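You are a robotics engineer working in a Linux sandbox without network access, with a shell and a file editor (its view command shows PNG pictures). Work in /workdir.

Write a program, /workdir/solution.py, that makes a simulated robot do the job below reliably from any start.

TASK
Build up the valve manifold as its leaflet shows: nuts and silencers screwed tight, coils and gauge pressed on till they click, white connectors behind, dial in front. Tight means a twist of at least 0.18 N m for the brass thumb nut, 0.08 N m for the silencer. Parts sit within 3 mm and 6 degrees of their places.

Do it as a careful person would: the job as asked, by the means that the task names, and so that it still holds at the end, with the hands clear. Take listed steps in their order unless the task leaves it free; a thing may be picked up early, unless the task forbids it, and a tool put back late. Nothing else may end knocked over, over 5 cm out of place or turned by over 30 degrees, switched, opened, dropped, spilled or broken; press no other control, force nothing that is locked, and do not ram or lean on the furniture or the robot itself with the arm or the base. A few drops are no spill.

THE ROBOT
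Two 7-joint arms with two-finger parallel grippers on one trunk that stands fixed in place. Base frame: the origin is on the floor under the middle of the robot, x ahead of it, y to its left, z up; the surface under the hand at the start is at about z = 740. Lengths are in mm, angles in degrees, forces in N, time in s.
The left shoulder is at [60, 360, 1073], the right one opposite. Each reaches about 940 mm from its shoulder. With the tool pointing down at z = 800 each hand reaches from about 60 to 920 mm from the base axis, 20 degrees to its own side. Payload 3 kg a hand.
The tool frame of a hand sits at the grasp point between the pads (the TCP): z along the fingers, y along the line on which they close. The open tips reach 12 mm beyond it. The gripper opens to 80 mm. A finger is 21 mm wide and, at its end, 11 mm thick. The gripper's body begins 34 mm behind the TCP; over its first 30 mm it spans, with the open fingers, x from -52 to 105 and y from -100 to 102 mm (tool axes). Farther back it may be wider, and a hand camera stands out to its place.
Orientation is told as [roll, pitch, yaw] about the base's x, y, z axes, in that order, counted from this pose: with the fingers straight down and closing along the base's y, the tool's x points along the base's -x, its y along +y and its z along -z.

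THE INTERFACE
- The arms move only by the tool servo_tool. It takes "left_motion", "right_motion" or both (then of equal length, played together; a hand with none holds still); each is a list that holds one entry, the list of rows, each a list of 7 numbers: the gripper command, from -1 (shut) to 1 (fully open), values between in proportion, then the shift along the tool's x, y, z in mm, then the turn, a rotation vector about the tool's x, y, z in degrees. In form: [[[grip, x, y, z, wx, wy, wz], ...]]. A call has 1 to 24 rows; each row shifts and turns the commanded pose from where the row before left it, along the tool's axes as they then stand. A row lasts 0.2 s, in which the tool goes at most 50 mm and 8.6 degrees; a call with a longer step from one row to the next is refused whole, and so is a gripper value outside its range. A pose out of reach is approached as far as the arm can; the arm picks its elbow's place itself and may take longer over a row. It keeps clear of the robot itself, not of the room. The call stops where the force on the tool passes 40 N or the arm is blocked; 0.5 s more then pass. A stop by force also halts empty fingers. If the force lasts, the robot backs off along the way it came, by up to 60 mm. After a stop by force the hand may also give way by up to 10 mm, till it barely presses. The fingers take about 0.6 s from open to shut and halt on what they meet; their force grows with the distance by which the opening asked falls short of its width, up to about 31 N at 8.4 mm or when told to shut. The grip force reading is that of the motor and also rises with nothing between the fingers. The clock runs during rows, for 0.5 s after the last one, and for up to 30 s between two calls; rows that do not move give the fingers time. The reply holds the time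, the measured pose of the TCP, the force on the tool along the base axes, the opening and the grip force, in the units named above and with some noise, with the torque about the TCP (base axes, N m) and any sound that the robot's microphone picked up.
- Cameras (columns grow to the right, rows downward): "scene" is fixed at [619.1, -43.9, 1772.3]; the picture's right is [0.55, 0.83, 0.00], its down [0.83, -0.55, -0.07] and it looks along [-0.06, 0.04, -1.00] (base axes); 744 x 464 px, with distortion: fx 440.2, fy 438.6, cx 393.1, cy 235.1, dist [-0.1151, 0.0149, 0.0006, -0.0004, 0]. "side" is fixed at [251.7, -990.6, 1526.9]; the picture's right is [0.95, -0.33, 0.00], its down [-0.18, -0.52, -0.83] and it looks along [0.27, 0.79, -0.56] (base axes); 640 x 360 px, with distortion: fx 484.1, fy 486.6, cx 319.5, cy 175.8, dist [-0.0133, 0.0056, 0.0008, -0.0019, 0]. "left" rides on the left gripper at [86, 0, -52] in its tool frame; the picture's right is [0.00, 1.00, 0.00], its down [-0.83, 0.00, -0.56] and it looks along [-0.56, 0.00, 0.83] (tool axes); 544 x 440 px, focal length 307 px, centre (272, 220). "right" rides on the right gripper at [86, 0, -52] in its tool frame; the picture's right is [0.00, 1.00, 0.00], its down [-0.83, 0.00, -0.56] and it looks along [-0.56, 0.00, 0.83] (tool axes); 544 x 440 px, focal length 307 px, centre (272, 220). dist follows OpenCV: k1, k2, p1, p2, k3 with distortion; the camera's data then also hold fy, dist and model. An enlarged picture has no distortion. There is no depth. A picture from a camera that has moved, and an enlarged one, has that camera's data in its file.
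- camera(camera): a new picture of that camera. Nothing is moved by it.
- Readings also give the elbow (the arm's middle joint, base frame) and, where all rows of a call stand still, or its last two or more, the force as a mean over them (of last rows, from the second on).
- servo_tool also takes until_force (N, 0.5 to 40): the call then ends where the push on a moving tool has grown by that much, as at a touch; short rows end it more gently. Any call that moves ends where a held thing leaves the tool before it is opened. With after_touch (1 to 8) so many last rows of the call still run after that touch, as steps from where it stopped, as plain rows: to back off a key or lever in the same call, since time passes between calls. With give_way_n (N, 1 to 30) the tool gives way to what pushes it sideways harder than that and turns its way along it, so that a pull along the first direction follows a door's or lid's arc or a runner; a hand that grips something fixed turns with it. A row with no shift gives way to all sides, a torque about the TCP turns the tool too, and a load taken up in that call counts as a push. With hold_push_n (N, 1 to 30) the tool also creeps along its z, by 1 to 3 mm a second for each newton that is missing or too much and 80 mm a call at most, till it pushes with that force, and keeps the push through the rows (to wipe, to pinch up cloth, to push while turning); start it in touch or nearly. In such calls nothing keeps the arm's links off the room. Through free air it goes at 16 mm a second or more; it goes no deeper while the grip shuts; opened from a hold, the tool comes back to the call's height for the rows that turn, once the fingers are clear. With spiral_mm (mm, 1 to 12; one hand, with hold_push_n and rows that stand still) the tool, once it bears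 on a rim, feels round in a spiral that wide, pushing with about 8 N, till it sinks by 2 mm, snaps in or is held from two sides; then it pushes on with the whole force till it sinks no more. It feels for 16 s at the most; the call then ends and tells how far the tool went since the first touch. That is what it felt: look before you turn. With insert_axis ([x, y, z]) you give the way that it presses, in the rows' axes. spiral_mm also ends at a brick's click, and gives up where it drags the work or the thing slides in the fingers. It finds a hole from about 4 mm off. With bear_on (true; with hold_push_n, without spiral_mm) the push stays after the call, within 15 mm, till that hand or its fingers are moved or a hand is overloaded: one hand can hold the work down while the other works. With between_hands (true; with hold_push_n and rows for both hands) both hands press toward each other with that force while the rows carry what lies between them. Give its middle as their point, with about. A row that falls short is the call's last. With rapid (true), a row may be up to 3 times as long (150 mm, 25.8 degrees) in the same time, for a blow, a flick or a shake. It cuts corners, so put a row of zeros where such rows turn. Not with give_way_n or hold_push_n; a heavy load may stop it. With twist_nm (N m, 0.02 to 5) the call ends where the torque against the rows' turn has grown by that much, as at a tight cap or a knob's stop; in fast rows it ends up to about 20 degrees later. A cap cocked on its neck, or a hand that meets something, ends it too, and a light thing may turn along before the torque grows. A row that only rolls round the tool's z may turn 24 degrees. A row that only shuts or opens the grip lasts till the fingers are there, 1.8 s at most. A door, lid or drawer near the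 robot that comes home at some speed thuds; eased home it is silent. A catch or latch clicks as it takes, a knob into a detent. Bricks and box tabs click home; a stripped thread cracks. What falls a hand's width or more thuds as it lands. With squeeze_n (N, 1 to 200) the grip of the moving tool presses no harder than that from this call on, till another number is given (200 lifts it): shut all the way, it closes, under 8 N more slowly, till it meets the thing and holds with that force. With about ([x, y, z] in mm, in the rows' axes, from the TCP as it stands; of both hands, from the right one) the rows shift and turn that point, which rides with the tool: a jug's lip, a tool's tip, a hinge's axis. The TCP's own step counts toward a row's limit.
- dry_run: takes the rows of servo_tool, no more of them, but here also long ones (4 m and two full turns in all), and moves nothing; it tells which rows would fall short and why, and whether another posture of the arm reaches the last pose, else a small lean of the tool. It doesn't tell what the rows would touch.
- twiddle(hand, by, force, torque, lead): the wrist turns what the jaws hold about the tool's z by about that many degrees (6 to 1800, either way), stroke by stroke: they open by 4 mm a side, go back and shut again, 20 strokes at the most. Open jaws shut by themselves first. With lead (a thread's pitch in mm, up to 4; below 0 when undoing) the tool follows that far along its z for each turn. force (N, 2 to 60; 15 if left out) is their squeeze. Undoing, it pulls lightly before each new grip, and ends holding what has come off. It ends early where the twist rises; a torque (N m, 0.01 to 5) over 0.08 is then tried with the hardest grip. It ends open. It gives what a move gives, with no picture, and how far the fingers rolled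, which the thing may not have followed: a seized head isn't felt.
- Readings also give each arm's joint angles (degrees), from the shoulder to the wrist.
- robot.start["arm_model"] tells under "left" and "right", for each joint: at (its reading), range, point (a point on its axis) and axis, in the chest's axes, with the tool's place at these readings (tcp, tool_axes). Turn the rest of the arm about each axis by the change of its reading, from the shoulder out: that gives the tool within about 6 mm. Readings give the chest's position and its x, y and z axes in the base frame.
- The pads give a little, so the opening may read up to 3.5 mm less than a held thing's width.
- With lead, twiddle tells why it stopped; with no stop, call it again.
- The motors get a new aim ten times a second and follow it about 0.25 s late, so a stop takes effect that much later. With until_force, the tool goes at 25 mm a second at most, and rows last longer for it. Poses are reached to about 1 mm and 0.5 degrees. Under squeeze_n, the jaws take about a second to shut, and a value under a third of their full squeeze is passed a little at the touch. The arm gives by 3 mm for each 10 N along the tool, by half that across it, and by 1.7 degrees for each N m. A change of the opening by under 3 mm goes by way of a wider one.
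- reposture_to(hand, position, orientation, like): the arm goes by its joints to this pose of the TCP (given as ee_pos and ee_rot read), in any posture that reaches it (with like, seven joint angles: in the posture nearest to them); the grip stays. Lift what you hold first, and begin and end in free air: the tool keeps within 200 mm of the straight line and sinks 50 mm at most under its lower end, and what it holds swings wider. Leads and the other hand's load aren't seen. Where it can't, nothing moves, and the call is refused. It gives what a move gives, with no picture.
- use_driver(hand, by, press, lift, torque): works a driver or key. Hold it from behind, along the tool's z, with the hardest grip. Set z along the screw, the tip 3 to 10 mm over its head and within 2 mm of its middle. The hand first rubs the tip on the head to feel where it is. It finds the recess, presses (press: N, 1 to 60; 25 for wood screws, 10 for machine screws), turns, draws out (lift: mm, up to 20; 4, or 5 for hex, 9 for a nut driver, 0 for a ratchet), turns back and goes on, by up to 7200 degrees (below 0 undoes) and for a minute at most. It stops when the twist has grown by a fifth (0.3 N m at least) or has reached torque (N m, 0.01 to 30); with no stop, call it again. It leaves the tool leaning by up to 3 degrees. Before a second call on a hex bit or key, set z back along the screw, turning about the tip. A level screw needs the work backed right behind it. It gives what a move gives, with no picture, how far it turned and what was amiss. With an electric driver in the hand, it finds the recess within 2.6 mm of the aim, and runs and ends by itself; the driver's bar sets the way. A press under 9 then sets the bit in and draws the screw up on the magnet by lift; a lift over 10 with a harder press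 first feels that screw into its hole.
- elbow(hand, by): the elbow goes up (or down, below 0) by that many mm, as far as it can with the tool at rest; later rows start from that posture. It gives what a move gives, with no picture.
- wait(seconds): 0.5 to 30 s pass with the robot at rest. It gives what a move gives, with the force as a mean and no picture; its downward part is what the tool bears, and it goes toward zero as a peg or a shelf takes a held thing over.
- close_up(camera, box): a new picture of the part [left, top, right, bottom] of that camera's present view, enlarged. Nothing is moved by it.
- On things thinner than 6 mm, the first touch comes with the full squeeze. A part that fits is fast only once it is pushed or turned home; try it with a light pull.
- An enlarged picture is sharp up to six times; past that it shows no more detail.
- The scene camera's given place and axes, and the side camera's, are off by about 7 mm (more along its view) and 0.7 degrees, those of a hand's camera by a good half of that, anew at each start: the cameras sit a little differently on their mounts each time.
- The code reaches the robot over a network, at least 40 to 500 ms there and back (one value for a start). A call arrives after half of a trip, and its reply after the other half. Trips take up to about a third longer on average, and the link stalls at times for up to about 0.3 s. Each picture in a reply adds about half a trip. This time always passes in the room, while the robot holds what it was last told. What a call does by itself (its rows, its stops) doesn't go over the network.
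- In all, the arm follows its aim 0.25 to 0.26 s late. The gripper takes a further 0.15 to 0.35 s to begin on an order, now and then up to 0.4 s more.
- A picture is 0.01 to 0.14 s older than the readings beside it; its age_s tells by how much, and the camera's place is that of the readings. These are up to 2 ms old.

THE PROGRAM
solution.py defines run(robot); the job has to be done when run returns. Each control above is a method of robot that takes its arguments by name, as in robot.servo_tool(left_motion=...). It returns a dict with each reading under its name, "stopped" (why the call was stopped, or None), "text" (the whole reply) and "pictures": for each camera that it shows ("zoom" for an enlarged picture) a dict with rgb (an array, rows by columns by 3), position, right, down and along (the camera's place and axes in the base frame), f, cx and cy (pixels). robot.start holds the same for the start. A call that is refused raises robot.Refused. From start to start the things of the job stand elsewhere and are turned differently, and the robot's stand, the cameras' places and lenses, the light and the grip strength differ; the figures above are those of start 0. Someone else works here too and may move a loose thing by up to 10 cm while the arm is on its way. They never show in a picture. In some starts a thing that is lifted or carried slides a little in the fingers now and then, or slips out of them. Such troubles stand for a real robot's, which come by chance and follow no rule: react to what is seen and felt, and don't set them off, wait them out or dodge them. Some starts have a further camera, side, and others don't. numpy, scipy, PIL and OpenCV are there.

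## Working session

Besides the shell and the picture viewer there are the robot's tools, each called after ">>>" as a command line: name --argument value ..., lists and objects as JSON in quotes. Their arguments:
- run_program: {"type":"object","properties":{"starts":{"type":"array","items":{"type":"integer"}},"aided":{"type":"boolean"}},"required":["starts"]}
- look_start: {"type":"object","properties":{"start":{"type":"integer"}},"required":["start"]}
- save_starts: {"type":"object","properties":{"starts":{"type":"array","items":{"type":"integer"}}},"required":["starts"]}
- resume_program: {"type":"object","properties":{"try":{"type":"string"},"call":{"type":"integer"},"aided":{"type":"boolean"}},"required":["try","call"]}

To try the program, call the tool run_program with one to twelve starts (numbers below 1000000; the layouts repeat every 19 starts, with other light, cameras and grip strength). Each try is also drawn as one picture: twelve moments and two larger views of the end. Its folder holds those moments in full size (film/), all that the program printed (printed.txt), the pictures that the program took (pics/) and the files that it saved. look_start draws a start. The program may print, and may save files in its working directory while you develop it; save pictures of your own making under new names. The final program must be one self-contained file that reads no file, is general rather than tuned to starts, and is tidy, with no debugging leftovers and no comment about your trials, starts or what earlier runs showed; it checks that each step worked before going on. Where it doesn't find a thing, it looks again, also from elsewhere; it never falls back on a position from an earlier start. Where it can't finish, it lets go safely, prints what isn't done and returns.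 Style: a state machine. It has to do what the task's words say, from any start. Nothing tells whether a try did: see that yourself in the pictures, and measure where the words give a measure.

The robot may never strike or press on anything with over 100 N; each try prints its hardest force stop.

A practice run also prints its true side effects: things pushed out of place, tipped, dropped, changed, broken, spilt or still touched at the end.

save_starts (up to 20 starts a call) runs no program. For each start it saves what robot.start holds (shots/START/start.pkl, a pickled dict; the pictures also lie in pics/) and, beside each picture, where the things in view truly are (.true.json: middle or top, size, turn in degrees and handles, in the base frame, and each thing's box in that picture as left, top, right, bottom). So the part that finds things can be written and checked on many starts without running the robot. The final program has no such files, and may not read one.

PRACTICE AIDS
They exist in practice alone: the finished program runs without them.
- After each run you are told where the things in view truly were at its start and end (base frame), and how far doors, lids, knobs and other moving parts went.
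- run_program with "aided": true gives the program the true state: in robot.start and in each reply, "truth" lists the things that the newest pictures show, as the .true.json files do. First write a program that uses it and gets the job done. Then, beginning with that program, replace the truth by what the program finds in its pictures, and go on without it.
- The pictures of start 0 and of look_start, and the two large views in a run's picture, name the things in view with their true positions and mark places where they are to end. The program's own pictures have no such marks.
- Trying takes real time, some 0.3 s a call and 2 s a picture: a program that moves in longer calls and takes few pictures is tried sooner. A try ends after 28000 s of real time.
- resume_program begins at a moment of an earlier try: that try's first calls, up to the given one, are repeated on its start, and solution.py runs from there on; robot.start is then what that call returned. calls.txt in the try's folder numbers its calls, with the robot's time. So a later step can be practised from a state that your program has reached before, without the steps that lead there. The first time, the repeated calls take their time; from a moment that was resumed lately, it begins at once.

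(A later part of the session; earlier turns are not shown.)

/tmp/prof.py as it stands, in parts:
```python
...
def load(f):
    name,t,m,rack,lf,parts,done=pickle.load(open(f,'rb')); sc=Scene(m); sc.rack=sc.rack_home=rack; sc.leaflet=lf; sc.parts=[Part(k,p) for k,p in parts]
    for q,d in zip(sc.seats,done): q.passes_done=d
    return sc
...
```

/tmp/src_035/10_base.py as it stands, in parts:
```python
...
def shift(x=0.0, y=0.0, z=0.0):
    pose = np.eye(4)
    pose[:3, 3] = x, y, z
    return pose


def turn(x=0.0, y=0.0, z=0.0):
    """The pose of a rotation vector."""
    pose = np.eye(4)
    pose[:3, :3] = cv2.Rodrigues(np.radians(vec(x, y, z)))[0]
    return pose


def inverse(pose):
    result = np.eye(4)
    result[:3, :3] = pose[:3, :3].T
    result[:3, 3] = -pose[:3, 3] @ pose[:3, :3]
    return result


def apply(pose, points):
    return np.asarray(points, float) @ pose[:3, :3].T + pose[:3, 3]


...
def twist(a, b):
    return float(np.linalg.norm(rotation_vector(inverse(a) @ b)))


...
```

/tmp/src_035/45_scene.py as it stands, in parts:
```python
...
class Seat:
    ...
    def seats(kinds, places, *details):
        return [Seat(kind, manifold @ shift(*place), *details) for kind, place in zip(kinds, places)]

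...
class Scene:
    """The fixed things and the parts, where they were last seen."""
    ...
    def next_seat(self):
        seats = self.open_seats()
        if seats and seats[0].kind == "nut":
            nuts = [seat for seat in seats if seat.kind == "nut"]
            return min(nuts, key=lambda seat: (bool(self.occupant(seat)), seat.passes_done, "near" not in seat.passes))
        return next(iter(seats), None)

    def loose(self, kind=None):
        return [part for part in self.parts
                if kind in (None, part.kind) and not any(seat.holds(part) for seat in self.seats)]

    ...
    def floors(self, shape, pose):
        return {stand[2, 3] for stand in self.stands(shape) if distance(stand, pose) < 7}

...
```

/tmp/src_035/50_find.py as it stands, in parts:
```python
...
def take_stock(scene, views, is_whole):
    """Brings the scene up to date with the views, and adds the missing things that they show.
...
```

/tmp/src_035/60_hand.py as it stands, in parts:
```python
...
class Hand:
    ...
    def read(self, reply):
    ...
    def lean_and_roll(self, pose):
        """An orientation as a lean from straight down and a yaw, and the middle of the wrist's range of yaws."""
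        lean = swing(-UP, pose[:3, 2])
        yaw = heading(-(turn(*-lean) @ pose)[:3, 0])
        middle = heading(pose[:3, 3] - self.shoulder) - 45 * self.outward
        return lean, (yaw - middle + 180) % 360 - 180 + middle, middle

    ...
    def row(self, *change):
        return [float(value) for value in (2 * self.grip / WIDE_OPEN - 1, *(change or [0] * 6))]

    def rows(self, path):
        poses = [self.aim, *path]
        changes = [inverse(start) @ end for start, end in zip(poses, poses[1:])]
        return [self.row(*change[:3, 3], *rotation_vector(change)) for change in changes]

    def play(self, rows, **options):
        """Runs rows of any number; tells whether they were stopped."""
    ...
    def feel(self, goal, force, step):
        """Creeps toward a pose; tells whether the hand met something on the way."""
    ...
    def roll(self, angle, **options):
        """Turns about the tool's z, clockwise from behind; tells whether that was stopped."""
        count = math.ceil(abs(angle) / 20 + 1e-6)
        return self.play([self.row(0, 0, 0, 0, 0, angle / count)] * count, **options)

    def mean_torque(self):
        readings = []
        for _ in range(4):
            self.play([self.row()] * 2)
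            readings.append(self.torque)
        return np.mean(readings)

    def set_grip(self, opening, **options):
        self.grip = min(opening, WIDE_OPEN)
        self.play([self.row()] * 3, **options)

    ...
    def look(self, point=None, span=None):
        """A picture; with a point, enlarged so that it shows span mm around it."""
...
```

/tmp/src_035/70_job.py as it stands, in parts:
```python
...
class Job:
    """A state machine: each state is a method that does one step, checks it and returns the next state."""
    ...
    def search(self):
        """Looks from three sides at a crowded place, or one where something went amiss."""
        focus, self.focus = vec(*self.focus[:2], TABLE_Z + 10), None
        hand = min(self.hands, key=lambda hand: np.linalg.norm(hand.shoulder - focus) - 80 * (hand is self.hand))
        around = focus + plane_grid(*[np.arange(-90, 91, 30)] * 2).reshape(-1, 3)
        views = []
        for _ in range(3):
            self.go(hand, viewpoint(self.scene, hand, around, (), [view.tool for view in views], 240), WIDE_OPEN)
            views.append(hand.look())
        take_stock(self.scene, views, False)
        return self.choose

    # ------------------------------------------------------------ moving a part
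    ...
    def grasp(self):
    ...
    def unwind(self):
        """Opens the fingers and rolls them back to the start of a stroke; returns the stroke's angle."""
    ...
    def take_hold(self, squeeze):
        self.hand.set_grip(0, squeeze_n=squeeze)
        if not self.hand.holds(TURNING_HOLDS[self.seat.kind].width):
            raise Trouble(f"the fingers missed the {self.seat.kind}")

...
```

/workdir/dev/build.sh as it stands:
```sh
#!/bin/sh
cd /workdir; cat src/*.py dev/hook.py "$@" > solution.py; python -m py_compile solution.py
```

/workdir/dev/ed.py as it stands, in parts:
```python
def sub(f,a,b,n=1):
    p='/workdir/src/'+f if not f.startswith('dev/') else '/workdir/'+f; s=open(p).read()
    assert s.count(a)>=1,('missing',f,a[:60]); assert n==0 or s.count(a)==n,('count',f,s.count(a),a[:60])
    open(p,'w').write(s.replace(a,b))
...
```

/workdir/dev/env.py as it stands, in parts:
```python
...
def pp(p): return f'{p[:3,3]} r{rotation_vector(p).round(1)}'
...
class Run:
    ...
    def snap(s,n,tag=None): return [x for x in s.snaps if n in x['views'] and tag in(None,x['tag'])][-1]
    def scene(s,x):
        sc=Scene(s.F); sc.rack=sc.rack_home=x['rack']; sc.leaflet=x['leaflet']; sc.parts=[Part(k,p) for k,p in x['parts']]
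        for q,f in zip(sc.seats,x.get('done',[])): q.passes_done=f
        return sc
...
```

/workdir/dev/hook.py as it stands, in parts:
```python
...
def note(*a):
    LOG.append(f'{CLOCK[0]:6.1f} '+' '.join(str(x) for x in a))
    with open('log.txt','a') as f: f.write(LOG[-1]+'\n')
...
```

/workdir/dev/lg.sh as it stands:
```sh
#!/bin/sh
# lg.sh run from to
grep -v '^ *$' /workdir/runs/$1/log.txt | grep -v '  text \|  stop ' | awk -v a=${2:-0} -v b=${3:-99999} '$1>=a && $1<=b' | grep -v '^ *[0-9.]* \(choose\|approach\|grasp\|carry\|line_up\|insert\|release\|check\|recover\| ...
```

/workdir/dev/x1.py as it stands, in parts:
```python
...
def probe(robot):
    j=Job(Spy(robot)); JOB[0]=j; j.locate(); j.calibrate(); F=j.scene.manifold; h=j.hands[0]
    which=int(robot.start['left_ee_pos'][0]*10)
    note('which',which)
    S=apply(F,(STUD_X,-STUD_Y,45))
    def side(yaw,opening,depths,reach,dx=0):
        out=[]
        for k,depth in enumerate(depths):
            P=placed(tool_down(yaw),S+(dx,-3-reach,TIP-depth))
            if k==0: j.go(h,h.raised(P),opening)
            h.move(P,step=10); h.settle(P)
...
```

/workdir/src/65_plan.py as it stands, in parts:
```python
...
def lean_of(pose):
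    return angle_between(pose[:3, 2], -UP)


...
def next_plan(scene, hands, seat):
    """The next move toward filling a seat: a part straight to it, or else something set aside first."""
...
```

```bash
cd /workdir; cat > /tmp/c.py <<'E'
exec(open('/workdir/dev/env.py').read())
R=Run('035_start109')
def show(p,F):
    if p is None: return None
    if isinstance(p,Slide): return 'SLIDE',p.part.kind,p.way
    return p.part.kind,p.hand.side,round(p.cost,1),p.grasp.width,round(p.grasp.opening),pp(p.grasp.pose),'pick',pp(inverse(F)@p.pick),'lean',round(lean_of(p.pick)),pp(inverse(F)@p.seat.pose)
n=int(sys.argv[1])
for lee in (1.5,3,4.5):
    s=R.snap(n,'stock'); sc=R.scene(s); sc.rack_home=R.snap(58)['rack']; sc.leeway=lee
    t=time.time(); print(n,lee,show(next_plan(sc,R.hands,sc.next_seat()),R.F),round(time.time()-t),flush=True)
E
(OMP_NUM_THREADS=1 python /tmp/c.py 72 > /tmp/c.out 2>&1 &  OMP_NUM_THREADS=1 python /tmp/c.py 86 > /tmp/d.out 2>&1; wait); cat /tmp/c.out /tmp/d.out
```

```text
72 1.5 ('gasket', 'left', np.float64(22.3), 20, 32, '[15.33  4.03  6.85] r[126.5 -15.1  62.2]', 'pick', '[196.73 110.77 -14.85] r[164.1 -17.6  66. ]', 'lean', 44, '[-45.6  225.61 -26.69] r[  16.7  -39.7 -130. ]') 38
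72 3 ('gasket', 'left', np.float64(21.6), 20, 36, '[8.74 4.26 5.51] r[134.5 -21.6  45.5]', 'pick', '[190.12 109.99 -15.81] r[172.7 -18.   44.4]', 'lean', 29, '[-45.6  225.61 -26.69] r[  16.7  -39.7 -130. ]') 23
72 4.5 ('gasket', 'left', np.float64(21.6), 20, 36, '[8.74 4.26 5.51] r[134.5 -21.6  45.5]', 'pick', '[190.12 109.99 -15.81] r[172.7 -18.   44.4]', 'lean', 29, '[-45.6  225.61 -26.69] r[  16.7  -39.7 -130. ]') 23
86 1.5 ('gasket', 'left', np.float64(22.2), 20, 32, '[15.33  4.03  6.85] r[126.5 -15.1  62.2]', 'pick', '[197.   110.61 -14.14] r[-166.4   18.7  -65.7]', 'lean', 43, '[-45.58 225.58 -26.39] r[  17.7  -42.6 -129.3]') 39
86 3 ('gasket', 'left', np.float64(21.9), 20, 36, '[8.74 4.26 5.51] r[134.5 -21.6  45.5]', 'pick', '[190.39 109.83 -15.08] r[-172.1   18.3  -43.1]', 'lean', 28, '[-46.   225.41 -26.39] r[   0.   -56.3 -170.9]') 23
86 4.5 ('gasket', 'left', np.float64(21.5), 20, 36, '[8.74 4.26 5.51] r[ 21.7 135.3 -47.4]', 'pick', '[190.39 109.83 -15.08] r[ 16.1 151.2   2.2]', 'lean', 28, '[-46.   226.59 -26.39] r[36.5  0.   0.1]') 24
```

```bash
cd /workdir; cat > /tmp/e.py <<'E'
exec(open('/workdir/dev/ed.py').read())
sub('70_job.py','''        take_stock(self.scene, views, False)
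        return self.choose
''','''        standing = [part for part in self.scene.loose() if self.scene.floors(part.shape, part.pose)]
        take_stock(self.scene, views, False)
        return self.choose if all(part in self.scene.parts for part in standing) else self.survey
''')
sub('70_job.py','''        """Looks from three sides at a crowded place, or one where something went amiss."""''',
'''        """Looks from three sides at a crowded place, or one where something went amiss.

        If a part has left the rack, the rack may have moved too, and only a survey finds that.
        """''')
E
python /tmp/e.py; python - <<'E'
import json,glob,pickle
f=sorted(glob.glob('/workdir/shots/*/pics/*right*.true.json'))[0]; d=json.load(open(f)); print(f)
print([t for t in (d if isinstance(d,list) else d['things']) if 'nut' in t['name']])
E
ls shots; for s in 100 101 109 97; do grep -m1 "adjust" runs/035_start$s/log.txt; done; head -c 600 runs/035_start100/calls.txt
```

```text
/workdir/shots/0/pics/000_right.true.json
[{'name': 'brass thumb nut', 'centre': [640.0, 200.0, 747.0], 'size': [26.0, 26.0, 15.0], 'yaw': -79.0, 'tilt': 0, 'foot_top_z': [740.0, 755.0], 'box': [536, 160, 544, 177]}, {'name': 'brass thumb nut', 'centre': [647.0, -240.0, 747.0], 'size': [26.0, 26.0, 15.0], 'yaw': 33.0, 'tilt': 0, 'foot_top_z': [740.0, 755.0], 'box': [225, 163, 244, 183]}]
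0
1
10
11
12
13
14
15
16
17
18
2
3
4
5
6
7
8
9
  39.0     adjust 6 [610.76 -97.6  772.76] r[ 0.  0. -0.] 0.075
  35.9     adjust 6 [660.85 -47.79 772.55] r[0.  0.  0.1] 0.054
  40.6     adjust 6 [659.96 -47.28 772.42] r[ 0.  0. -0.] 0.044
  41.1     adjust 6 [610.05   2.63 772.86] r[0. 0. 0.] 0.056
1 3.1 s servo_tool
2 6.0 s servo_tool
3 6.3 s camera
4 14.5 s servo_tool
5 14.8 s close_up
6 18.6 s servo_tool
7 18.8 s close_up
8 22.2 s servo_tool
9 22.4 s close_up
10 26.5 s servo_tool
11 27.6 s servo_tool
12 27.8 s close_up
13 34.0 s servo_tool
14 34.2 s close_up
15 39.0 s servo_tool
16 39.2 s close_up
17 46.1 s servo_tool
18 47.2 s servo_tool
19 51.4 s servo_tool
20 51.6 s close_up
21 56.0 s servo_tool
22 56.3 s close_up
23 62.5 s servo_tool
24 62.7 s close_up
25 67.4 s servo_tool
26 67.7 s close_up
27 74.7 s servo_tool
28 76.1 s servo_tool
29 76.3 s camera
30 78.7 s servo_tool
31 78.9 s 
```

>>> save_starts --starts '[97,100,101,109]'

```text
shots/97: start.pkl, pics/000_scene.true.json, pics/000_right.true.json, pics/000_left.true.json, pics/000_side.true.json
shots/100: start.pkl, pics/000_scene.true.json, pics/000_right.true.json, pics/000_left.true.json, pics/000_side.true.json
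shots/101: start.pkl, pics/000_scene.true.json, pics/000_right.true.json, pics/000_left.true.json, pics/000_side.true.json
shots/109: start.pkl, pics/000_scene.true.json, pics/000_right.true.json, pics/000_left.true.json, pics/000_side.true.json
```

```bash
cd /workdir; python - <<'E'
import pickle
ids={s:pickle.load(open(f'shots/{s}/start.pkl','rb'))['left_ee_pos'] for s in (97,100,101,109)}
print(ids)
open('dev/twist.py','w').write('''

IDS=%r
WHO=[None]
_seats=leaflet_seats
def leaflet_seats(m):
    s=_seats(m)
    if WHO[0] in (97,100):
        for k in (4,5,6,7,8,9,10): s[k].pose=shift(z=-2)@s[k].pose
        for k in (9,10): s[k].entry+=2; s[k].drop+=2; s[k].caught+=2
    return s
_open=Scene.open_seats
Scene.open_seats=lambda s:[q for q in _open(s) if s.seats.index(q) in ((4,7,8,9,10) if WHO[0] in (97,100) else (0,1,2,3))]
Job.inspect=lambda s: s.finish
def STOP(job):
    if CLOCK[0]>1500: job.setbacks[job.seat]=99
DONE=[]
def tighten(s):
    h=s.hand; W=200 if WHO[0]==100 else 19; P=apply(s.seat.pose,(0,0,7.5))
    def yaw(tag):
        h.look()
        t=[t for t in TRUTH[0] or [] if 'nut' in t['name'] and np.linalg.norm(np.array(t['centre'])-P)<10]
        note('  YAW',tag,[(x['yaw'],x['centre'][2]) for x in t])
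    def steps(w=W,n=None,each=False):
        sweep,idle=s.unwind(),h.mean_torque(); s.take_hold(w); T=[]
        for k in range(n or int(sweep/5)):
            h.play([h.row(0,0,0,0,0,5 if n is None else 3)]); T.append(round(h.torque-idle,2))
            if each and k%%3==2: yaw(f'  step {T[-3:]}')
            if n and min(T[-2:])>.3: break
        note('  T',T); yaw('steps')
    def cont(rate,**k):
        sweep=s.unwind(); s.take_hold(W); y0=h.lean_and_roll(h.pose)[1]
        r=h.play([h.row(0,0,0,0,0,rate)]*min(int(sweep/rate),24),**k); yaw(f'cont {rate} {k} stopped {r} after {y0-h.lean_and_roll(h.pose)[1]:.0f} T {h.torque}')
    def twiddle(t):
        s.unwind(); h.roll(100); r=s.robot.twiddle(hand=h.side,by=120,force=W if W<60 else 60,torque=t,lead=1); h.read(r); h.aim=h.pose.copy(); h.grip=h.opening; yaw(f'twiddle {t}')
    def offset(d):
        sweep=s.unwind(); h.feel(h.aim@shift(d),20,3); h.set_grip(0,squeeze_n=W); T=[]
        for k in range(12):
            goal=h.aim@shift(-d)@turn(z=6)@shift(d); h.play(h.rows([goal])); T.append(round(h.torque,2))
        note('  T',T,h.opening,h.force); yaw(f'offset {d}'); h.set_grip(32); h.feel(h.aim@shift(-d),20,3)
    yaw('start')
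    if not DONE:
        steps(); steps(); cont(3); cont(10); cont(22); cont(22)
        for t in (.2,.24,.28): cont(5,twist_nm=t)
        if WHO[0]==100: twiddle(.25); offset(7); offset(10)
    else:
        cont(10); cont(10,twist_nm=.2); cont(22); cont(22,twist_nm=.24)
    if WHO[0]==97: steps(200,45,True)
    DONE.append(1)
    return s.end_pass
Job.tighten=tighten
_run=run
def run(robot):
    WHO[0]=min(IDS,key=lambda k:np.linalg.norm(np.array(IDS[k])-robot.start['left_ee_pos'])); _run(robot)
''' % {k:[float(x) for x in v] for k,v in ids.items()})
E
sh dev/build.sh dev/twist.py
```

```text
{97: [651.5, 191.8, 1070.4], 100: [592.9, 191.6, 1010.2], 101: [591.2, 204.0, 1035.1], 109: [661.4, 173.3, 1024.5]}
```

>>> run_program --starts '[100,97,109,101]' --aided true

```text
start 100: the program ran to its end; ended at 1351 s after 660 calls; force stops 0; side effects: none; picture: runs/037_start100/film.png
truly, at the start (base frame, mm): valve gasket middle [702.0, 48.0, 749.0], turned 83.0 degrees; valve gasket middle [630.0, 180.0, 741.0], turned -10.0 degrees; valve gasket middle [818.0, 33.0, 744.0], turned -171.0 degrees; valve gasket middle [719.0, 91.0, 745.0], turned -29.0 degrees; blue valve middle [802.0, -375.0, 761.0], turned -87.0 degrees; yellow valve middle [675.0, -185.0, 761.0], turned -91.0 degrees; red valve middle [779.0, -281.0, 761.0], turned 60.0 degrees; blanking block middle [683.0, -118.0, 752.0], turned 109.0 degrees; clamp bar middle [689.0, 84.0, 744.0], turned 96.0 degrees; solenoid coil middle [686.0, -249.0, 752.0], turned -82.0 degrees; solenoid coil middle [714.0, -294.0, 752.0], turned 106.0 degrees; solenoid coil middle [600.0, -326.0, 752.0], turned -69.0 degrees; brass thumb nut middle [627.0, 116.0, 747.0], turned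 28.0 degrees; silencer middle [780.0, -145.0, 773.0], turned 0.0 degrees; brass thumb nut middle [651.0, -318.0, 748.0], turned 79.0 degrees; silencer middle [820.0, -232.0, 751.0], turned 163.0 degrees
truly, at the end (base frame, mm): valve gasket middle [554.0, 127.0, 741.0], turned 135.0 degrees; valve gasket middle [630.0, 180.0, 741.0], turned -10.0 degrees; valve gasket middle [818.0, 33.0, 744.0], turned -171.0 degrees; valve gasket middle [720.0, 89.0, 741.0], turned -22.0 degrees; blue valve middle [610.0, -44.0, 794.0], turned -90.0 degrees; yellow valve middle [675.0, -185.0, 761.0], turned -91.0 degrees; red valve middle [611.0, -153.0, 794.0], turned -90.0 degrees; blanking block middle [683.0, -118.0, 752.0], turned 109.0 degrees; clamp bar middle [594.0, -98.0, 800.0], turned 90.0 degrees; solenoid coil middle [686.0, -249.0, 752.0], turned -82.0 degrees; solenoid coil middle [714.0, -294.0, 752.0], turned 106.0 degrees; solenoid coil middle [600.0, -326.0, 752.0], turned -69.0 degrees; brass thumb nut middle [594.0, -12.0, 812.0], turned 21.0 degrees; silencer middle [780.0, -145.0, 773.0], turned 0.0 degrees; brass thumb nut middle [594.0, -184.0, 812.0], turned 47.0 degrees; silencer middle [820.0, -232.0, 751.0], turned 163.0 degrees
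the manifold is built up

start 97: the program ran to its end; ended at 1258 s after 386 calls; force stops 0; side effects: none; picture: runs/037_start97/film.png
truly, at the start (base frame, mm): valve gasket middle [669.0, -9.0, 741.0], turned -153.0 degrees; valve gasket middle [553.0, 36.0, 741.0], turned 8.0 degrees; valve gasket middle [693.0, 144.0, 746.0], turned 50.0 degrees; valve gasket middle [543.0, -144.0, 741.0], turned 10.0 degrees; blue valve middle [775.0, -282.0, 761.0], turned -2.0 degrees; yellow valve middle [783.0, -210.0, 761.0], turned 111.0 degrees; red valve middle [781.0, -156.0, 761.0], turned -89.0 degrees; blanking block middle [766.0, -351.0, 752.0], turned 62.0 degrees; clamp bar middle [719.0, 113.0, 744.0], turned 89.0 degrees; solenoid coil middle [677.0, -77.0, 752.0], turned -106.0 degrees; solenoid coil middle [688.0, -182.0, 752.0], turned -84.0 degrees; solenoid coil middle [721.0, -263.0, 752.0], turned 141.0 degrees; brass thumb nut middle [627.0, 242.0, 747.0], turned 83.0 degrees; silencer middle [780.0, -45.0, 773.0], turned 0.0 degrees; brass thumb nut middle [549.0, -233.0, 747.0], turned -6.0 degrees; silencer middle [780.0, -97.0, 773.0], turned 0.0 degrees
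truly, at the end (base frame, mm): valve gasket middle [669.0, -9.0, 741.0], turned -153.0 degrees; valve gasket middle [553.0, 36.0, 741.0], turned 8.0 degrees; valve gasket middle [540.0, 229.0, 741.0], turned -180.0 degrees; valve gasket middle [543.0, -144.0, 741.0], turned 10.0 degrees; blue valve middle [610.0, 55.0, 794.0], turned -90.0 degrees; yellow valve middle [783.0, -210.0, 761.0], turned 111.0 degrees; red valve middle [610.0, -53.0, 794.0], turned -90.0 degrees; blanking block middle [766.0, -351.0, 752.0], turned 62.0 degrees; clamp bar middle [609.0, 52.0, 802.0], turned 87.0 degrees; solenoid coil middle [677.0, -77.0, 752.0], turned -106.0 degrees; solenoid coil middle [688.0, -182.0, 752.0], turned -84.0 degrees; solenoid coil middle [721.0, -263.0, 752.0], turned 141.0 degrees; brass thumb nut middle [627.0, 242.0, 747.0], turned 83.0 degrees; silencer middle [780.0, -45.0, 773.0], turned 0.0 degrees; brass thumb nut middle [549.0, -233.0, 747.0], turned -6.0 degrees; silencer middle [780.0, -97.0, 773.0], turned 0.0 degrees
556 check: the bar is not where it was expected
630 approach: the bar is not where it was expected
836 grasp: the fingers missed the bar
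894 approach: the bar is not where it was expected
955 approach: the bar is not where it was expected
1028 grasp: the fingers missed the bar
1097 grasp: the fingers missed the bar
1164 grasp: the fingers did not get round the bar
1216 grasp: the fingers did not get round the bar
not done: the bar at [-16.   0.  24.] on the manifold
not done: the nut at [-16.  86.  32.] on the manifold
not done: the nut at [-16. -86.  32.] on the manifold

start 109: the program ran to its end; ended at 798 s after 282 calls; force stops 0; side effects: none; picture: runs/037_start109/film.png
truly, at the start (base frame, mm): valve gasket middle [849.0, 61.0, 752.0], turned 123.0 degrees; valve gasket middle [708.0, 93.0, 741.0], turned -1.0 degrees; valve gasket middle [653.0, 217.0, 741.0], turned -170.0 degrees; valve gasket middle [606.0, 156.0, 741.0], turned -92.0 degrees; blue valve middle [823.0, -320.0, 761.0], turned -99.0 degrees; yellow valve middle [813.0, -260.0, 761.0], turned -84.0 degrees; red valve middle [839.0, -193.0, 761.0], turned -88.0 degrees; blanking block middle [707.0, 211.0, 752.0], turned -17.0 degrees; clamp bar middle [595.0, 161.0, 746.0], turned 96.0 degrees; solenoid coil middle [745.0, -153.0, 752.0], turned -4.0 degrees; solenoid coil middle [725.0, -236.0, 752.0], turned -58.0 degrees; solenoid coil middle [753.0, -283.0, 752.0], turned -92.0 degrees; brass thumb nut middle [744.0, 110.0, 747.0], turned -19.0 degrees; silencer middle [830.0, -95.0, 773.0], turned 0.0 degrees; brass thumb nut middle [649.0, -266.0, 748.0], turned -169.0 degrees; silencer middle [830.0, -147.0, 773.0], turned 0.0 degrees
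truly, at the end (base frame, mm): valve gasket middle [659.0, -102.0, 773.0], turned 90.0 degrees; valve gasket middle [661.0, -30.0, 773.0], turned -90.0 degrees; valve gasket middle [660.0, 6.0, 773.0], turned -90.0 degrees; valve gasket middle [660.0, -65.0, 773.0], turned -90.0 degrees; blue valve middle [823.0, -320.0, 761.0], turned -99.0 degrees; yellow valve middle [813.0, -260.0, 761.0], turned -84.0 degrees; red valve middle [839.0, -193.0, 761.0], turned -88.0 degrees; blanking block middle [707.0, 211.0, 752.0], turned -17.0 degrees; clamp bar middle [622.0, -293.0, 744.0], turned -45.0 degrees; solenoid coil middle [745.0, -153.0, 752.0], turned -4.0 degrees; solenoid coil middle [725.0, -236.0, 752.0], turned -58.0 degrees; solenoid coil middle [753.0, -283.0, 752.0], turned -92.0 degrees; brass thumb nut middle [744.0, 110.0, 747.0], turned -19.0 degrees; silencer middle [830.0, -83.0, 773.0], turned 1.0 degrees; brass thumb nut middle [651.0, -266.0, 748.0], turned -172.0 degrees; silencer middle [830.0, -136.0, 773.0], turned 2.0 degrees
the manifold is built up

start 101: the program ran to its end; ended at 705 s after 255 calls; force stops 0; side effects: none; picture: runs/037_start101/film.png
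truly, at the start (base frame, mm): valve gasket middle [729.0, 62.0, 748.0], turned -134.0 degrees; valve gasket middle [740.0, 184.0, 741.0], turned 71.0 degrees; valve gasket middle [589.0, -62.0, 741.0], turned 132.0 degrees; valve gasket middle [742.0, -107.0, 741.0], turned -166.0 degrees; blue valve middle [828.0, -318.0, 761.0], turned -89.0 degrees; yellow valve middle [831.0, -265.0, 761.0], turned -92.0 degrees; red valve middle [835.0, -206.0, 761.0], turned -90.0 degrees; blanking block middle [626.0, 229.0, 752.0], turned -83.0 degrees; clamp bar middle [746.0, 49.0, 744.0], turned 99.0 degrees; solenoid coil middle [756.0, -190.0, 752.0], turned -70.0 degrees; solenoid coil middle [747.0, -239.0, 752.0], turned 48.0 degrees; solenoid coil middle [737.0, -328.0, 752.0], turned -108.0 degrees; brass thumb nut middle [660.0, 177.0, 747.0], turned 27.0 degrees; silencer middle [830.0, -95.0, 773.0], turned 0.0 degrees; brass thumb nut middle [632.0, -305.0, 747.0], turned -172.0 degrees; silencer middle [830.0, -147.0, 773.0], turned 0.0 degrees
truly, at the end (base frame, mm): valve gasket middle [660.0, -102.0, 773.0], turned -90.0 degrees; valve gasket middle [660.0, 5.0, 773.0], turned 90.0 degrees; valve gasket middle [661.0, -67.0, 773.0], turned 90.0 degrees; valve gasket middle [660.0, -30.0, 773.0], turned 90.0 degrees; blue valve middle [828.0, -318.0, 761.0], turned -89.0 degrees; yellow valve middle [831.0, -265.0, 761.0], turned -92.0 degrees; red valve middle [835.0, -206.0, 761.0], turned -90.0 degrees; blanking block middle [626.0, 229.0, 752.0], turned -83.0 degrees; clamp bar middle [743.0, 22.0, 744.0], turned 98.0 degrees; solenoid coil middle [756.0, -190.0, 752.0], turned -70.0 degrees; solenoid coil middle [747.0, -239.0, 752.0], turned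 48.0 degrees; solenoid coil middle [737.0, -328.0, 752.0], turned -108.0 degrees; brass thumb nut middle [660.0, 177.0, 747.0], turned 27.0 degrees; silencer middle [830.0, -95.0, 773.0], turned 0.0 degrees; brass thumb nut middle [632.0, -305.0, 747.0], turned -172.0 degrees; silencer middle [830.0, -147.0, 773.0], turned 0.0 degrees
the manifold is built up
```

```bash
cd /workdir; grep "YAW\|  T \[\|text" runs/037_start100/log.txt | tr -s ' ' | sed 's/np.float64//g; s/[()]//g' | cut -c1-460; echo; sh dev/lg.sh 037_start97 380 660 | cut -c1-200; echo; sh dev/lg.sh 037_start109 480 800 | grep -v silencer| cut -c1-200; grep leant runs/037*/log.txt
```

```text
 961.0 YAW start [121.0, 812.0]
1029.4 T [-0.01, 0.06, 0.08, -0.01, 0.08, 0.06, 0.1, 0.08, 0.04, 0.18, 0.1, 0.1, 0.12, 0.18, 0.04, 0.06, 0.04, -0.06, 0.04, 0.1, 0.1, 0.04, -0.04, -0.02, 0.08, 0.14, 0.12, 0.12, 0.08, 0.0, -0.02, 0.12, 0.14, 0.08, 0.08, -0.06, 0.0, 0.12, 0.13, 0.12, 0.06, -0.04, -0.04, 0.12, 0.16, 0.08, 0.1, 0.04, -0.06, 0.08, 0.12, 0.12, 0.1, 0.04, -0.04, 0.0]
1029.4 YAW steps [58.0, 812.0]
1096.2 T [-0.02, 0.04, 0.16, 0.12, 0.12, 0.12, 0.02, 0.12, 0.11, 0.14, 0.12, 0.04, 0.0, 0.08, 0.15, 0.12, 0.16, 0.08, 0.04, 0.04, 0.18, 0.11, 0.14, 0.04, 0.04, 0.06, 0.15, 0.18, 0.12, 0.02, 0.03, -0.01, 0.16, 0.2, 0.1, 0.08, 0.06, -0.02, 0.12, 0.12, 0.16, 0.12, 0.06, -0.06, 0.14, 0.22, 0.16, 0.08, 0.03, -0.06, 0.12, 0.16, 0.12, 0.06, 0.04, 0.04]
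1096.2 YAW steps [53.0, 812.0]
1110.3 YAW cont 3 {} stopped False after 72 T 0.01 [52.0, 812.0]
1123.7 YAW cont 10 {} stopped False after 240 T 0.15 [51.0, 812.0]
1135.1 YAW cont 22 {} stopped False after 264 T 0.08 [51.0, 812.0]
1145.5 YAW cont 22 {} stopped False after 264 T -0.03 [49.0, 812.0]
1156.9 YAW cont 5 {'twist_nm': 0.2} stopped True after 22 T 0.0 [49.0, 812.0]
1164.3 YAW cont 5 {'twist_nm': 0.24} stopped True after 23 T 0.02 [49.0, 812.0]
1178.0 YAW cont 5 {'twist_nm': 0.28} stopped False after 120 T 0.12 [48.0, 812.0]
1195.2 text ['fingers rolled: 120.0', 'strokes: 2']
1195.2 YAW twiddle 0.25 [47.0, 812.0]
1216.3 T [0.03, -0.04, -0.01, 0.2, 0.07, 0.06, 0.05, 0.16, 0.01, 0.09, 0.17, -0.02] 19.5 [ 12.1 -16.1 -0.3]
1216.3 YAW offset 7 [46.0, 812.0]
1239.7 T [0.01, 0.11, 0.1, 0.02, 0.08, -0.11, -0.06, -0.02, 0.01, 0.03, 0.01, -0.01] 0.0 [ 4.9 -1.5 -0.8]
1239.7 YAW offset 10 [47.0, 812.0]
1278.2 YAW start [24.0, 812.0]
1290.3 YAW cont 10 {} stopped False after 240 T 0.01 [23.0, 812.0]
1307.0 YAW cont 10 {'twist_nm': 0.2} stopped False after 240 T 0.09 [22.0, 812.0]
1317.4 YAW cont 22 {} stopped False after 264 T -0.08 [21.0, 812.0]
1331.7 YAW cont 22 {'twist_nm': 0.24} stopped False after 264 T -0.02 [21.0, 812.0]

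 381.4 grip 0 {'squeeze_n': 200} -> 55.3 42.1 [-1.2 0.2 -0.2]
 404.1 feel 3 True miss [-0.19 0.38 2.77] F [-0.2 0.3 -0.4] w 55.3
 411.5 search
 426.7 also gasket [-56.32 34.68 -32.65] r[ 0. 0. -82.1] d [ 0.72 0.28 -0.05] 179.7 a 0.53 v [36, 37, 38]
 426.7 found gasket [539.7 229.1 741. ] tilt 0 yaw 90
 426.7 stock 17 rack [169.84 -46.55 -12.73] r[ 0. -0.1 -0. ] leaflet [234. -0. -32.] r[ 0. 18. -0.] cpu 6 v [36, 37, 38]
 426.7 8 bar left cost 1.2 w 18 28 G [-0. 16. 15.] r[-127.3 -127.3 -0. ] lean 0 0 out cpu 1.3
 426.7 joints [[-24, -23, 18, 153, 9, 49, -13], [26, 8, -16, 139, 3, 33, -82]]
 444.2 also gasket [ 59.18 -11.25 -32.62] r[ 0. -0. 117.7] d [ 0.09 -0.74 -0.04] 179.7 a 0.74 v [39, 40]
 444.2 SUBJ bar [109. 110.79 -32.6 ] r[ 0. -0. -1.2] d [ 0.31 -0.6 0. ] 0.0 a 0.56 v [39, 40]
 444.2 8 bar left cost 1.3 w 18 28 G [-0. -1.62 16.27] r[-123.4 123.4 8.1] lean 7 8 out cpu 3.9
 458.7 feel 3 False miss [-0.15 -0.06 0.74] F [ 1.3 -1.1 -0.8] w 28.3
 461.7 grip 0 {'squeeze_n': 5} -> 17.5 5.7 [-0.9 0.6 0.5]
 463.2 grip 0 {'squeeze_n': 200} -> 16.9 45.2 [0.3 0.4 0.2]
 476.3 held d [-0.26 20.68 0.85] r [0.5 0. 0.2] a 0.34 v 41
 484.8 feel 4 True miss [-0.58 0.16 5.1 ] F [-0.3 0. 0.5] w 16.9
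 488.6 rub [1. 0.] [-16.01 -0.13 27.45] r[ -0.3 -0.7 179.9] [ 0.6 -0.9 2.8]
 490.2 feel 4 True miss [-0.08 -0.14 4.8 ] F [-0.3 -0.1 1. ] w 16.9
 494.1 rub [1.6 0. ] [-16.03 0.22 27.68] r[ 0.3 -0.4 180. ] [-0.5 -1.5 2.4]
 495.7 feel 4 True miss [-0.08 0.06 5. ] F [ 0.4 -0.3 0.7] w 16.9
 499.5 rub [2.3 0. ] [-16.26 0.42 27.68] r[ -0. -0.4 179.9] [ 0.6 -1.1 1.7]
 500.9 feel 4 True miss [-0.38 0.56 5. ] F [ 0.2 -0.2 0.5] w 16.9
 504.8 rub [3. 0.] [-16.4 -0.01 27.55] r[ -0.2 -0.2 179.8] [ 0.5 -0.4 2. ]
 506.2 feel 4 True miss [-0.48 0.06 5. ] F [-1. 0.1 0.2] w 16.9
 506.2 at [ 0.47 -0.12 3.58] r[-0.2 0.1 0. ] 
 508.5 held d [-0.06 -0.1 4.88] r [ 9.6 -0. 0. ] a 0.37 v 42
 516.2 feel 4 True miss [-0.02 0.15 6.22] F [-0.3 0.3 0.4] w 16.9
 520.0 rub [1. 0.] [-16.09 -0.08 28.81] r[ -0.2 -0.5 180. ] [ 0.4 -1. 2.6]
 521.6 feel 4 True miss [-0.12 -0.05 6.22] F [-0.1 0.5 -0.3] w 16.9
 525.5 rub [1.6 0. ] [-15.52 0.35 28.72] r[ 0.1 -0. 179.9] [ 1.5 -0.8 3.1]
 527.2 feel 4 True miss [0.38 0.55 6.22] F [ 0.2 -0.6 0.9] w 16.9
 531.1 rub [2.3 0. ] [-16.42 -0.05 28.72] r[ 0.1 -0. 179.9] [-0.7 0.5 3. ]
 532.7 feel 4 True miss [-0.72 0.15 6.32] F [0.8 0.5 0.5] w 16.9
 536.6 rub [3. 0.] [-16.22 0.95 27.85] r[ 0.1 -0.6 179.9] [0.9 0. 3. ]
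 538.5 feel 4 False miss [-0.42 1.05 1.82] F [-0.2 2.2 4.7] w 16.9
 538.5 at [ 0.45 -1.17 0.48] r[-0.5 -0.1 0. ] 
 556.3 also gasket [ -66.37 -146.78 -32.59] r[ 0. -0. -80.1] d [ 0.73 -0.84 0.02] 179.7 a 0.71 v [43, 44]
 556.3 SUBJ bar GONE [-16. -0. 24.] r[ 0. 0. 180.] d [0. 0. 0.] 0.0 a 0.11 v [43, 44]
 556.3 TROUBLE check the bar is not where it was expected
 556.3 search
 578.5 also gasket [ 59.39 -11.34 -32.61] r[ -0. 0. -62.6] d [-0.3 -0.19 -0.04] 179.9 a 0.66 v [45, 46, 47]
 578.5 found bar [ 780.8 -256.4 776.4] tilt 54 yaw -101
 578.5 stock 17 rack [169.84 -46.55 -12.73] r[ 0. -0.1 -0. ] leaflet [234. -0. -32.] r[ 0. 18. -0.] cpu 22 v [45, 46, 47]
 578.5 8 bar right cost 13.6 w 8 18 G [16.64 -9.61 4. ] r[-80.9 -46.7 46.7] lean 39 22 ASIDE [ 72.37 -235.21 -5.75] r[ 53.7 -40.7 122.8] out cpu 9.6
 578.5 joints [[-24, -23, 18, 153, 9, 49, -13], [18, 38, 19, 92, -15, 52, -168]]
 629.6 also coil [ 74.59 -184.48 -31.31] r[ 0.4 -0.7 6.2] d [-0.94 0.74 1.35] 1.3 a 0.56 v [48, 49]
 629.6 SUBJ bar GONE [ 168.57 -261.47 1.4 ] r[ -58.4 -21.7 -100.6] d [0. 0. 0.] 0.0 a 0.05 v [48, 49]
 629.6 TROUBLE approach the bar is not where it was expected
 629.6 search
 649.8 also coil [ 62.58 -76.99 -32.57] r[ 0. -0. -16.3] d [-0.93 1.39 0.03] 0.5 a 0.54 v [50, 51, 52]
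 649.8 stock 16 rack [169.84 -46.55 -12.73] r[ 0. -0.1 -0. ] leaflet [234. -0. -32.] r[ 0. 18. -0.] cpu 22 v [50, 51, 52]
 649.8 joints [[-5, 38, 18, 92, -14, 52, 48], [-5, -22, -1, 153, 0, 49, -6]]
 649.8 survey

 512.8 SUBJ gasket [189.38 108.64 -21.22] r[16.5 -5.1 31.5] d [ 0.04 -0.58 0.95] 1.3 a 0.68 v [42, 43]
 512.8 3 gauge right cost 1.6 w 40 50 G [-1.69 0. 36.61] r[ 0. 165. 0.] lean 15 15 ASIDE [ 12. -170. 0.] r[0. 0. 0.] out cpu 41.5
 512.8 joints [[-5, -22, -1, 153, 0, 49, -6], [32, 59, -19, 67, 22, 32, 27]]
 556.4 SUBJ gauge [170.01 13.19 -11.4 ] r[-0.5 0.1 -0.1] d [-0.49 0.31 1. ] 0.8 a 0.58 v [44, 45]
 556.4 3 gauge right cost 1.6 w 40 50 G [-1.69 0. 36.61] r[ 0. 165. 0.] lean 15 15 ASIDE [ 12. -170. 0.] r[0. 0. 0.] out cpu 2.4
 568.0 feel 3 False miss [ 0.84 0.11 -0.84] F [-0.1 -0.7 -1. ] w 49.8
 570.6 grip 0 {'squeeze_n': 5} -> 39.0 7.1 [-0.7 0.5 0.7]
 571.9 grip 0 {'squeeze_n': 200} -> 38.4 38.9 [ 0.4 0.1 -0.9]
 586.4 held d [-0.14 0.26 -0.13] r [0.2 0.2 0. ] a 0.69 v 46
 594.0 feel 4 True miss [-0.81 0.01 2.07] F [ 0. 0. -0.4] w 38.4
 594.0 at [-0.85 -0.11 0.57] r[-0.2 0.1 0.2] 
 607.4 also nut [ -8.76 -218.67 -32.39] r[0. 0. 5.1] d [ 0.3 -0.64 -0.44] 83.7 a 0.53 v [47, 48]
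 607.4 SUBJ gauge [ 11.94 -169.86 0.08] r[-0. 0. 0.9] d [-0.06 0.14 0.08] 0.9 a 0.54 v [47, 48]
 607.4 3 gasket left cost 10.6 w 20 33.65414652420645 G [19.21 0.43 7.74] r[ 33.8 148.5 -31.2] lean 31 31 ASIDE [-46.06 226.29 -25.47] r[17.2 -3.2 44.7] out cpu 19.8
 607.4 joints [[19, 41, -10, 80, 10, 81, 7], [26, -26, -33, 152, -18, 51, 8]]
 647.2 SUBJ gasket [189.17 108.74 -21.07] r[16.6 -5.1 31.6] d [-0.2 0.1 0.15] 0.1 a 0.68 v [49, 50]
 647.2 3 gasket left cost 6.6 w 20 35.40912484418304 G [17.29 0.1 10.13] r[ 36.5 147.3 -20.8] lean 32 22 ASIDE [-46. 226. -32.41] r[ 0. -0. 45.] out cpu 6.2
 667.0 feel 3 False miss [-0.25 0.25 0.85] F [0.1 0. 0.6] w 35.8
 671.2 grip 0 {'squeeze_n': 5} -> 2.6 6.6 [0.1 0.1 0.4]
 672.5 grip 0 {'squeeze_n': 200} -> 1.6 42.6 [ 0.2 -0.7 0. ]
 692.9 feel 3 True miss [-1.28 0.4 3.72] F [-0.3 0.1 1.2] w 1.6
 702.1 search
 717.5 also nut [ 84.44 157.67 -32.42] r[ -0. 0. -108.5] d [ 0.06 0.15 -0.01] 89.2 a 0.74 v [51, 52, 53]
 717.5 found gasket [600.5 193. 741.1] tilt 0 yaw -168
 717.5 stock 17 rack [170.02 -46.86 -12.49] r[-0. -0.1 -0.1] leaflet [234. 0. -32.] r[-0. 18. -0.] cpu 6 v [51, 52, 53]
 717.5 3 gasket left cost 2.0 w 20 30 G [ 6. 0. 12.] r[ 0. 180. 0.] lean 0 0 out cpu 1.2
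 717.5 joints [[12, -23, -18, 153, -10, 49, 2], [96, 54, -67, 119, 38, 45, 69]]
 737.1 SUBJ gasket [-59.7 240.28 -32.41] r[-0. -0. 12.3] d [ 0.09 -0.32 -0.06] 180.0 a 0.73 v [54, 55]
 737.1 3 gasket left cost 2.0 w 20 30 G [ 6. 0. 12.] r[ 0. 180. 0.] lean 0 0 out cpu 2.4
 749.0 feel 3 False miss [-0.44 0.41 0.91] F [-1. -0.3 1.1] w 30.4
 751.6 grip 0 {'squeeze_n': 5} -> 19.6 6.1 [-3.5 -0.1 3.5]
 752.9 grip 0 {'squeeze_n': 200} -> 18.7 41.5 [-0.3 -0.4 3.5]
 770.1 held d [ 0.04 -0.14 2.59] r [-0.1 0.1 0.1] a 0.69 v 56
 776.1 feel 4 True miss [-0.95 -0.82 5.17] F [ 4. -2.2 -0.2] w 18.7
 776.1 at [-0.91 -0.82 3.64] r[ 0. -0.3 0. ] 
 791.3 SUBJ gasket [ -0.34 -54.11 -0. ] r[ 0. 0. -179.7] d [-0.34 -0.11 -0. ] 179.7 a 0.77 v [57, 58]
 791.3 joints [[12, -23, -18, 153, -10, 49, 2], [53, 48, -23, 77, 20, 59, -64]]
 791.3 <lambda>
 791.3 finish
 798.0 END real 846
```

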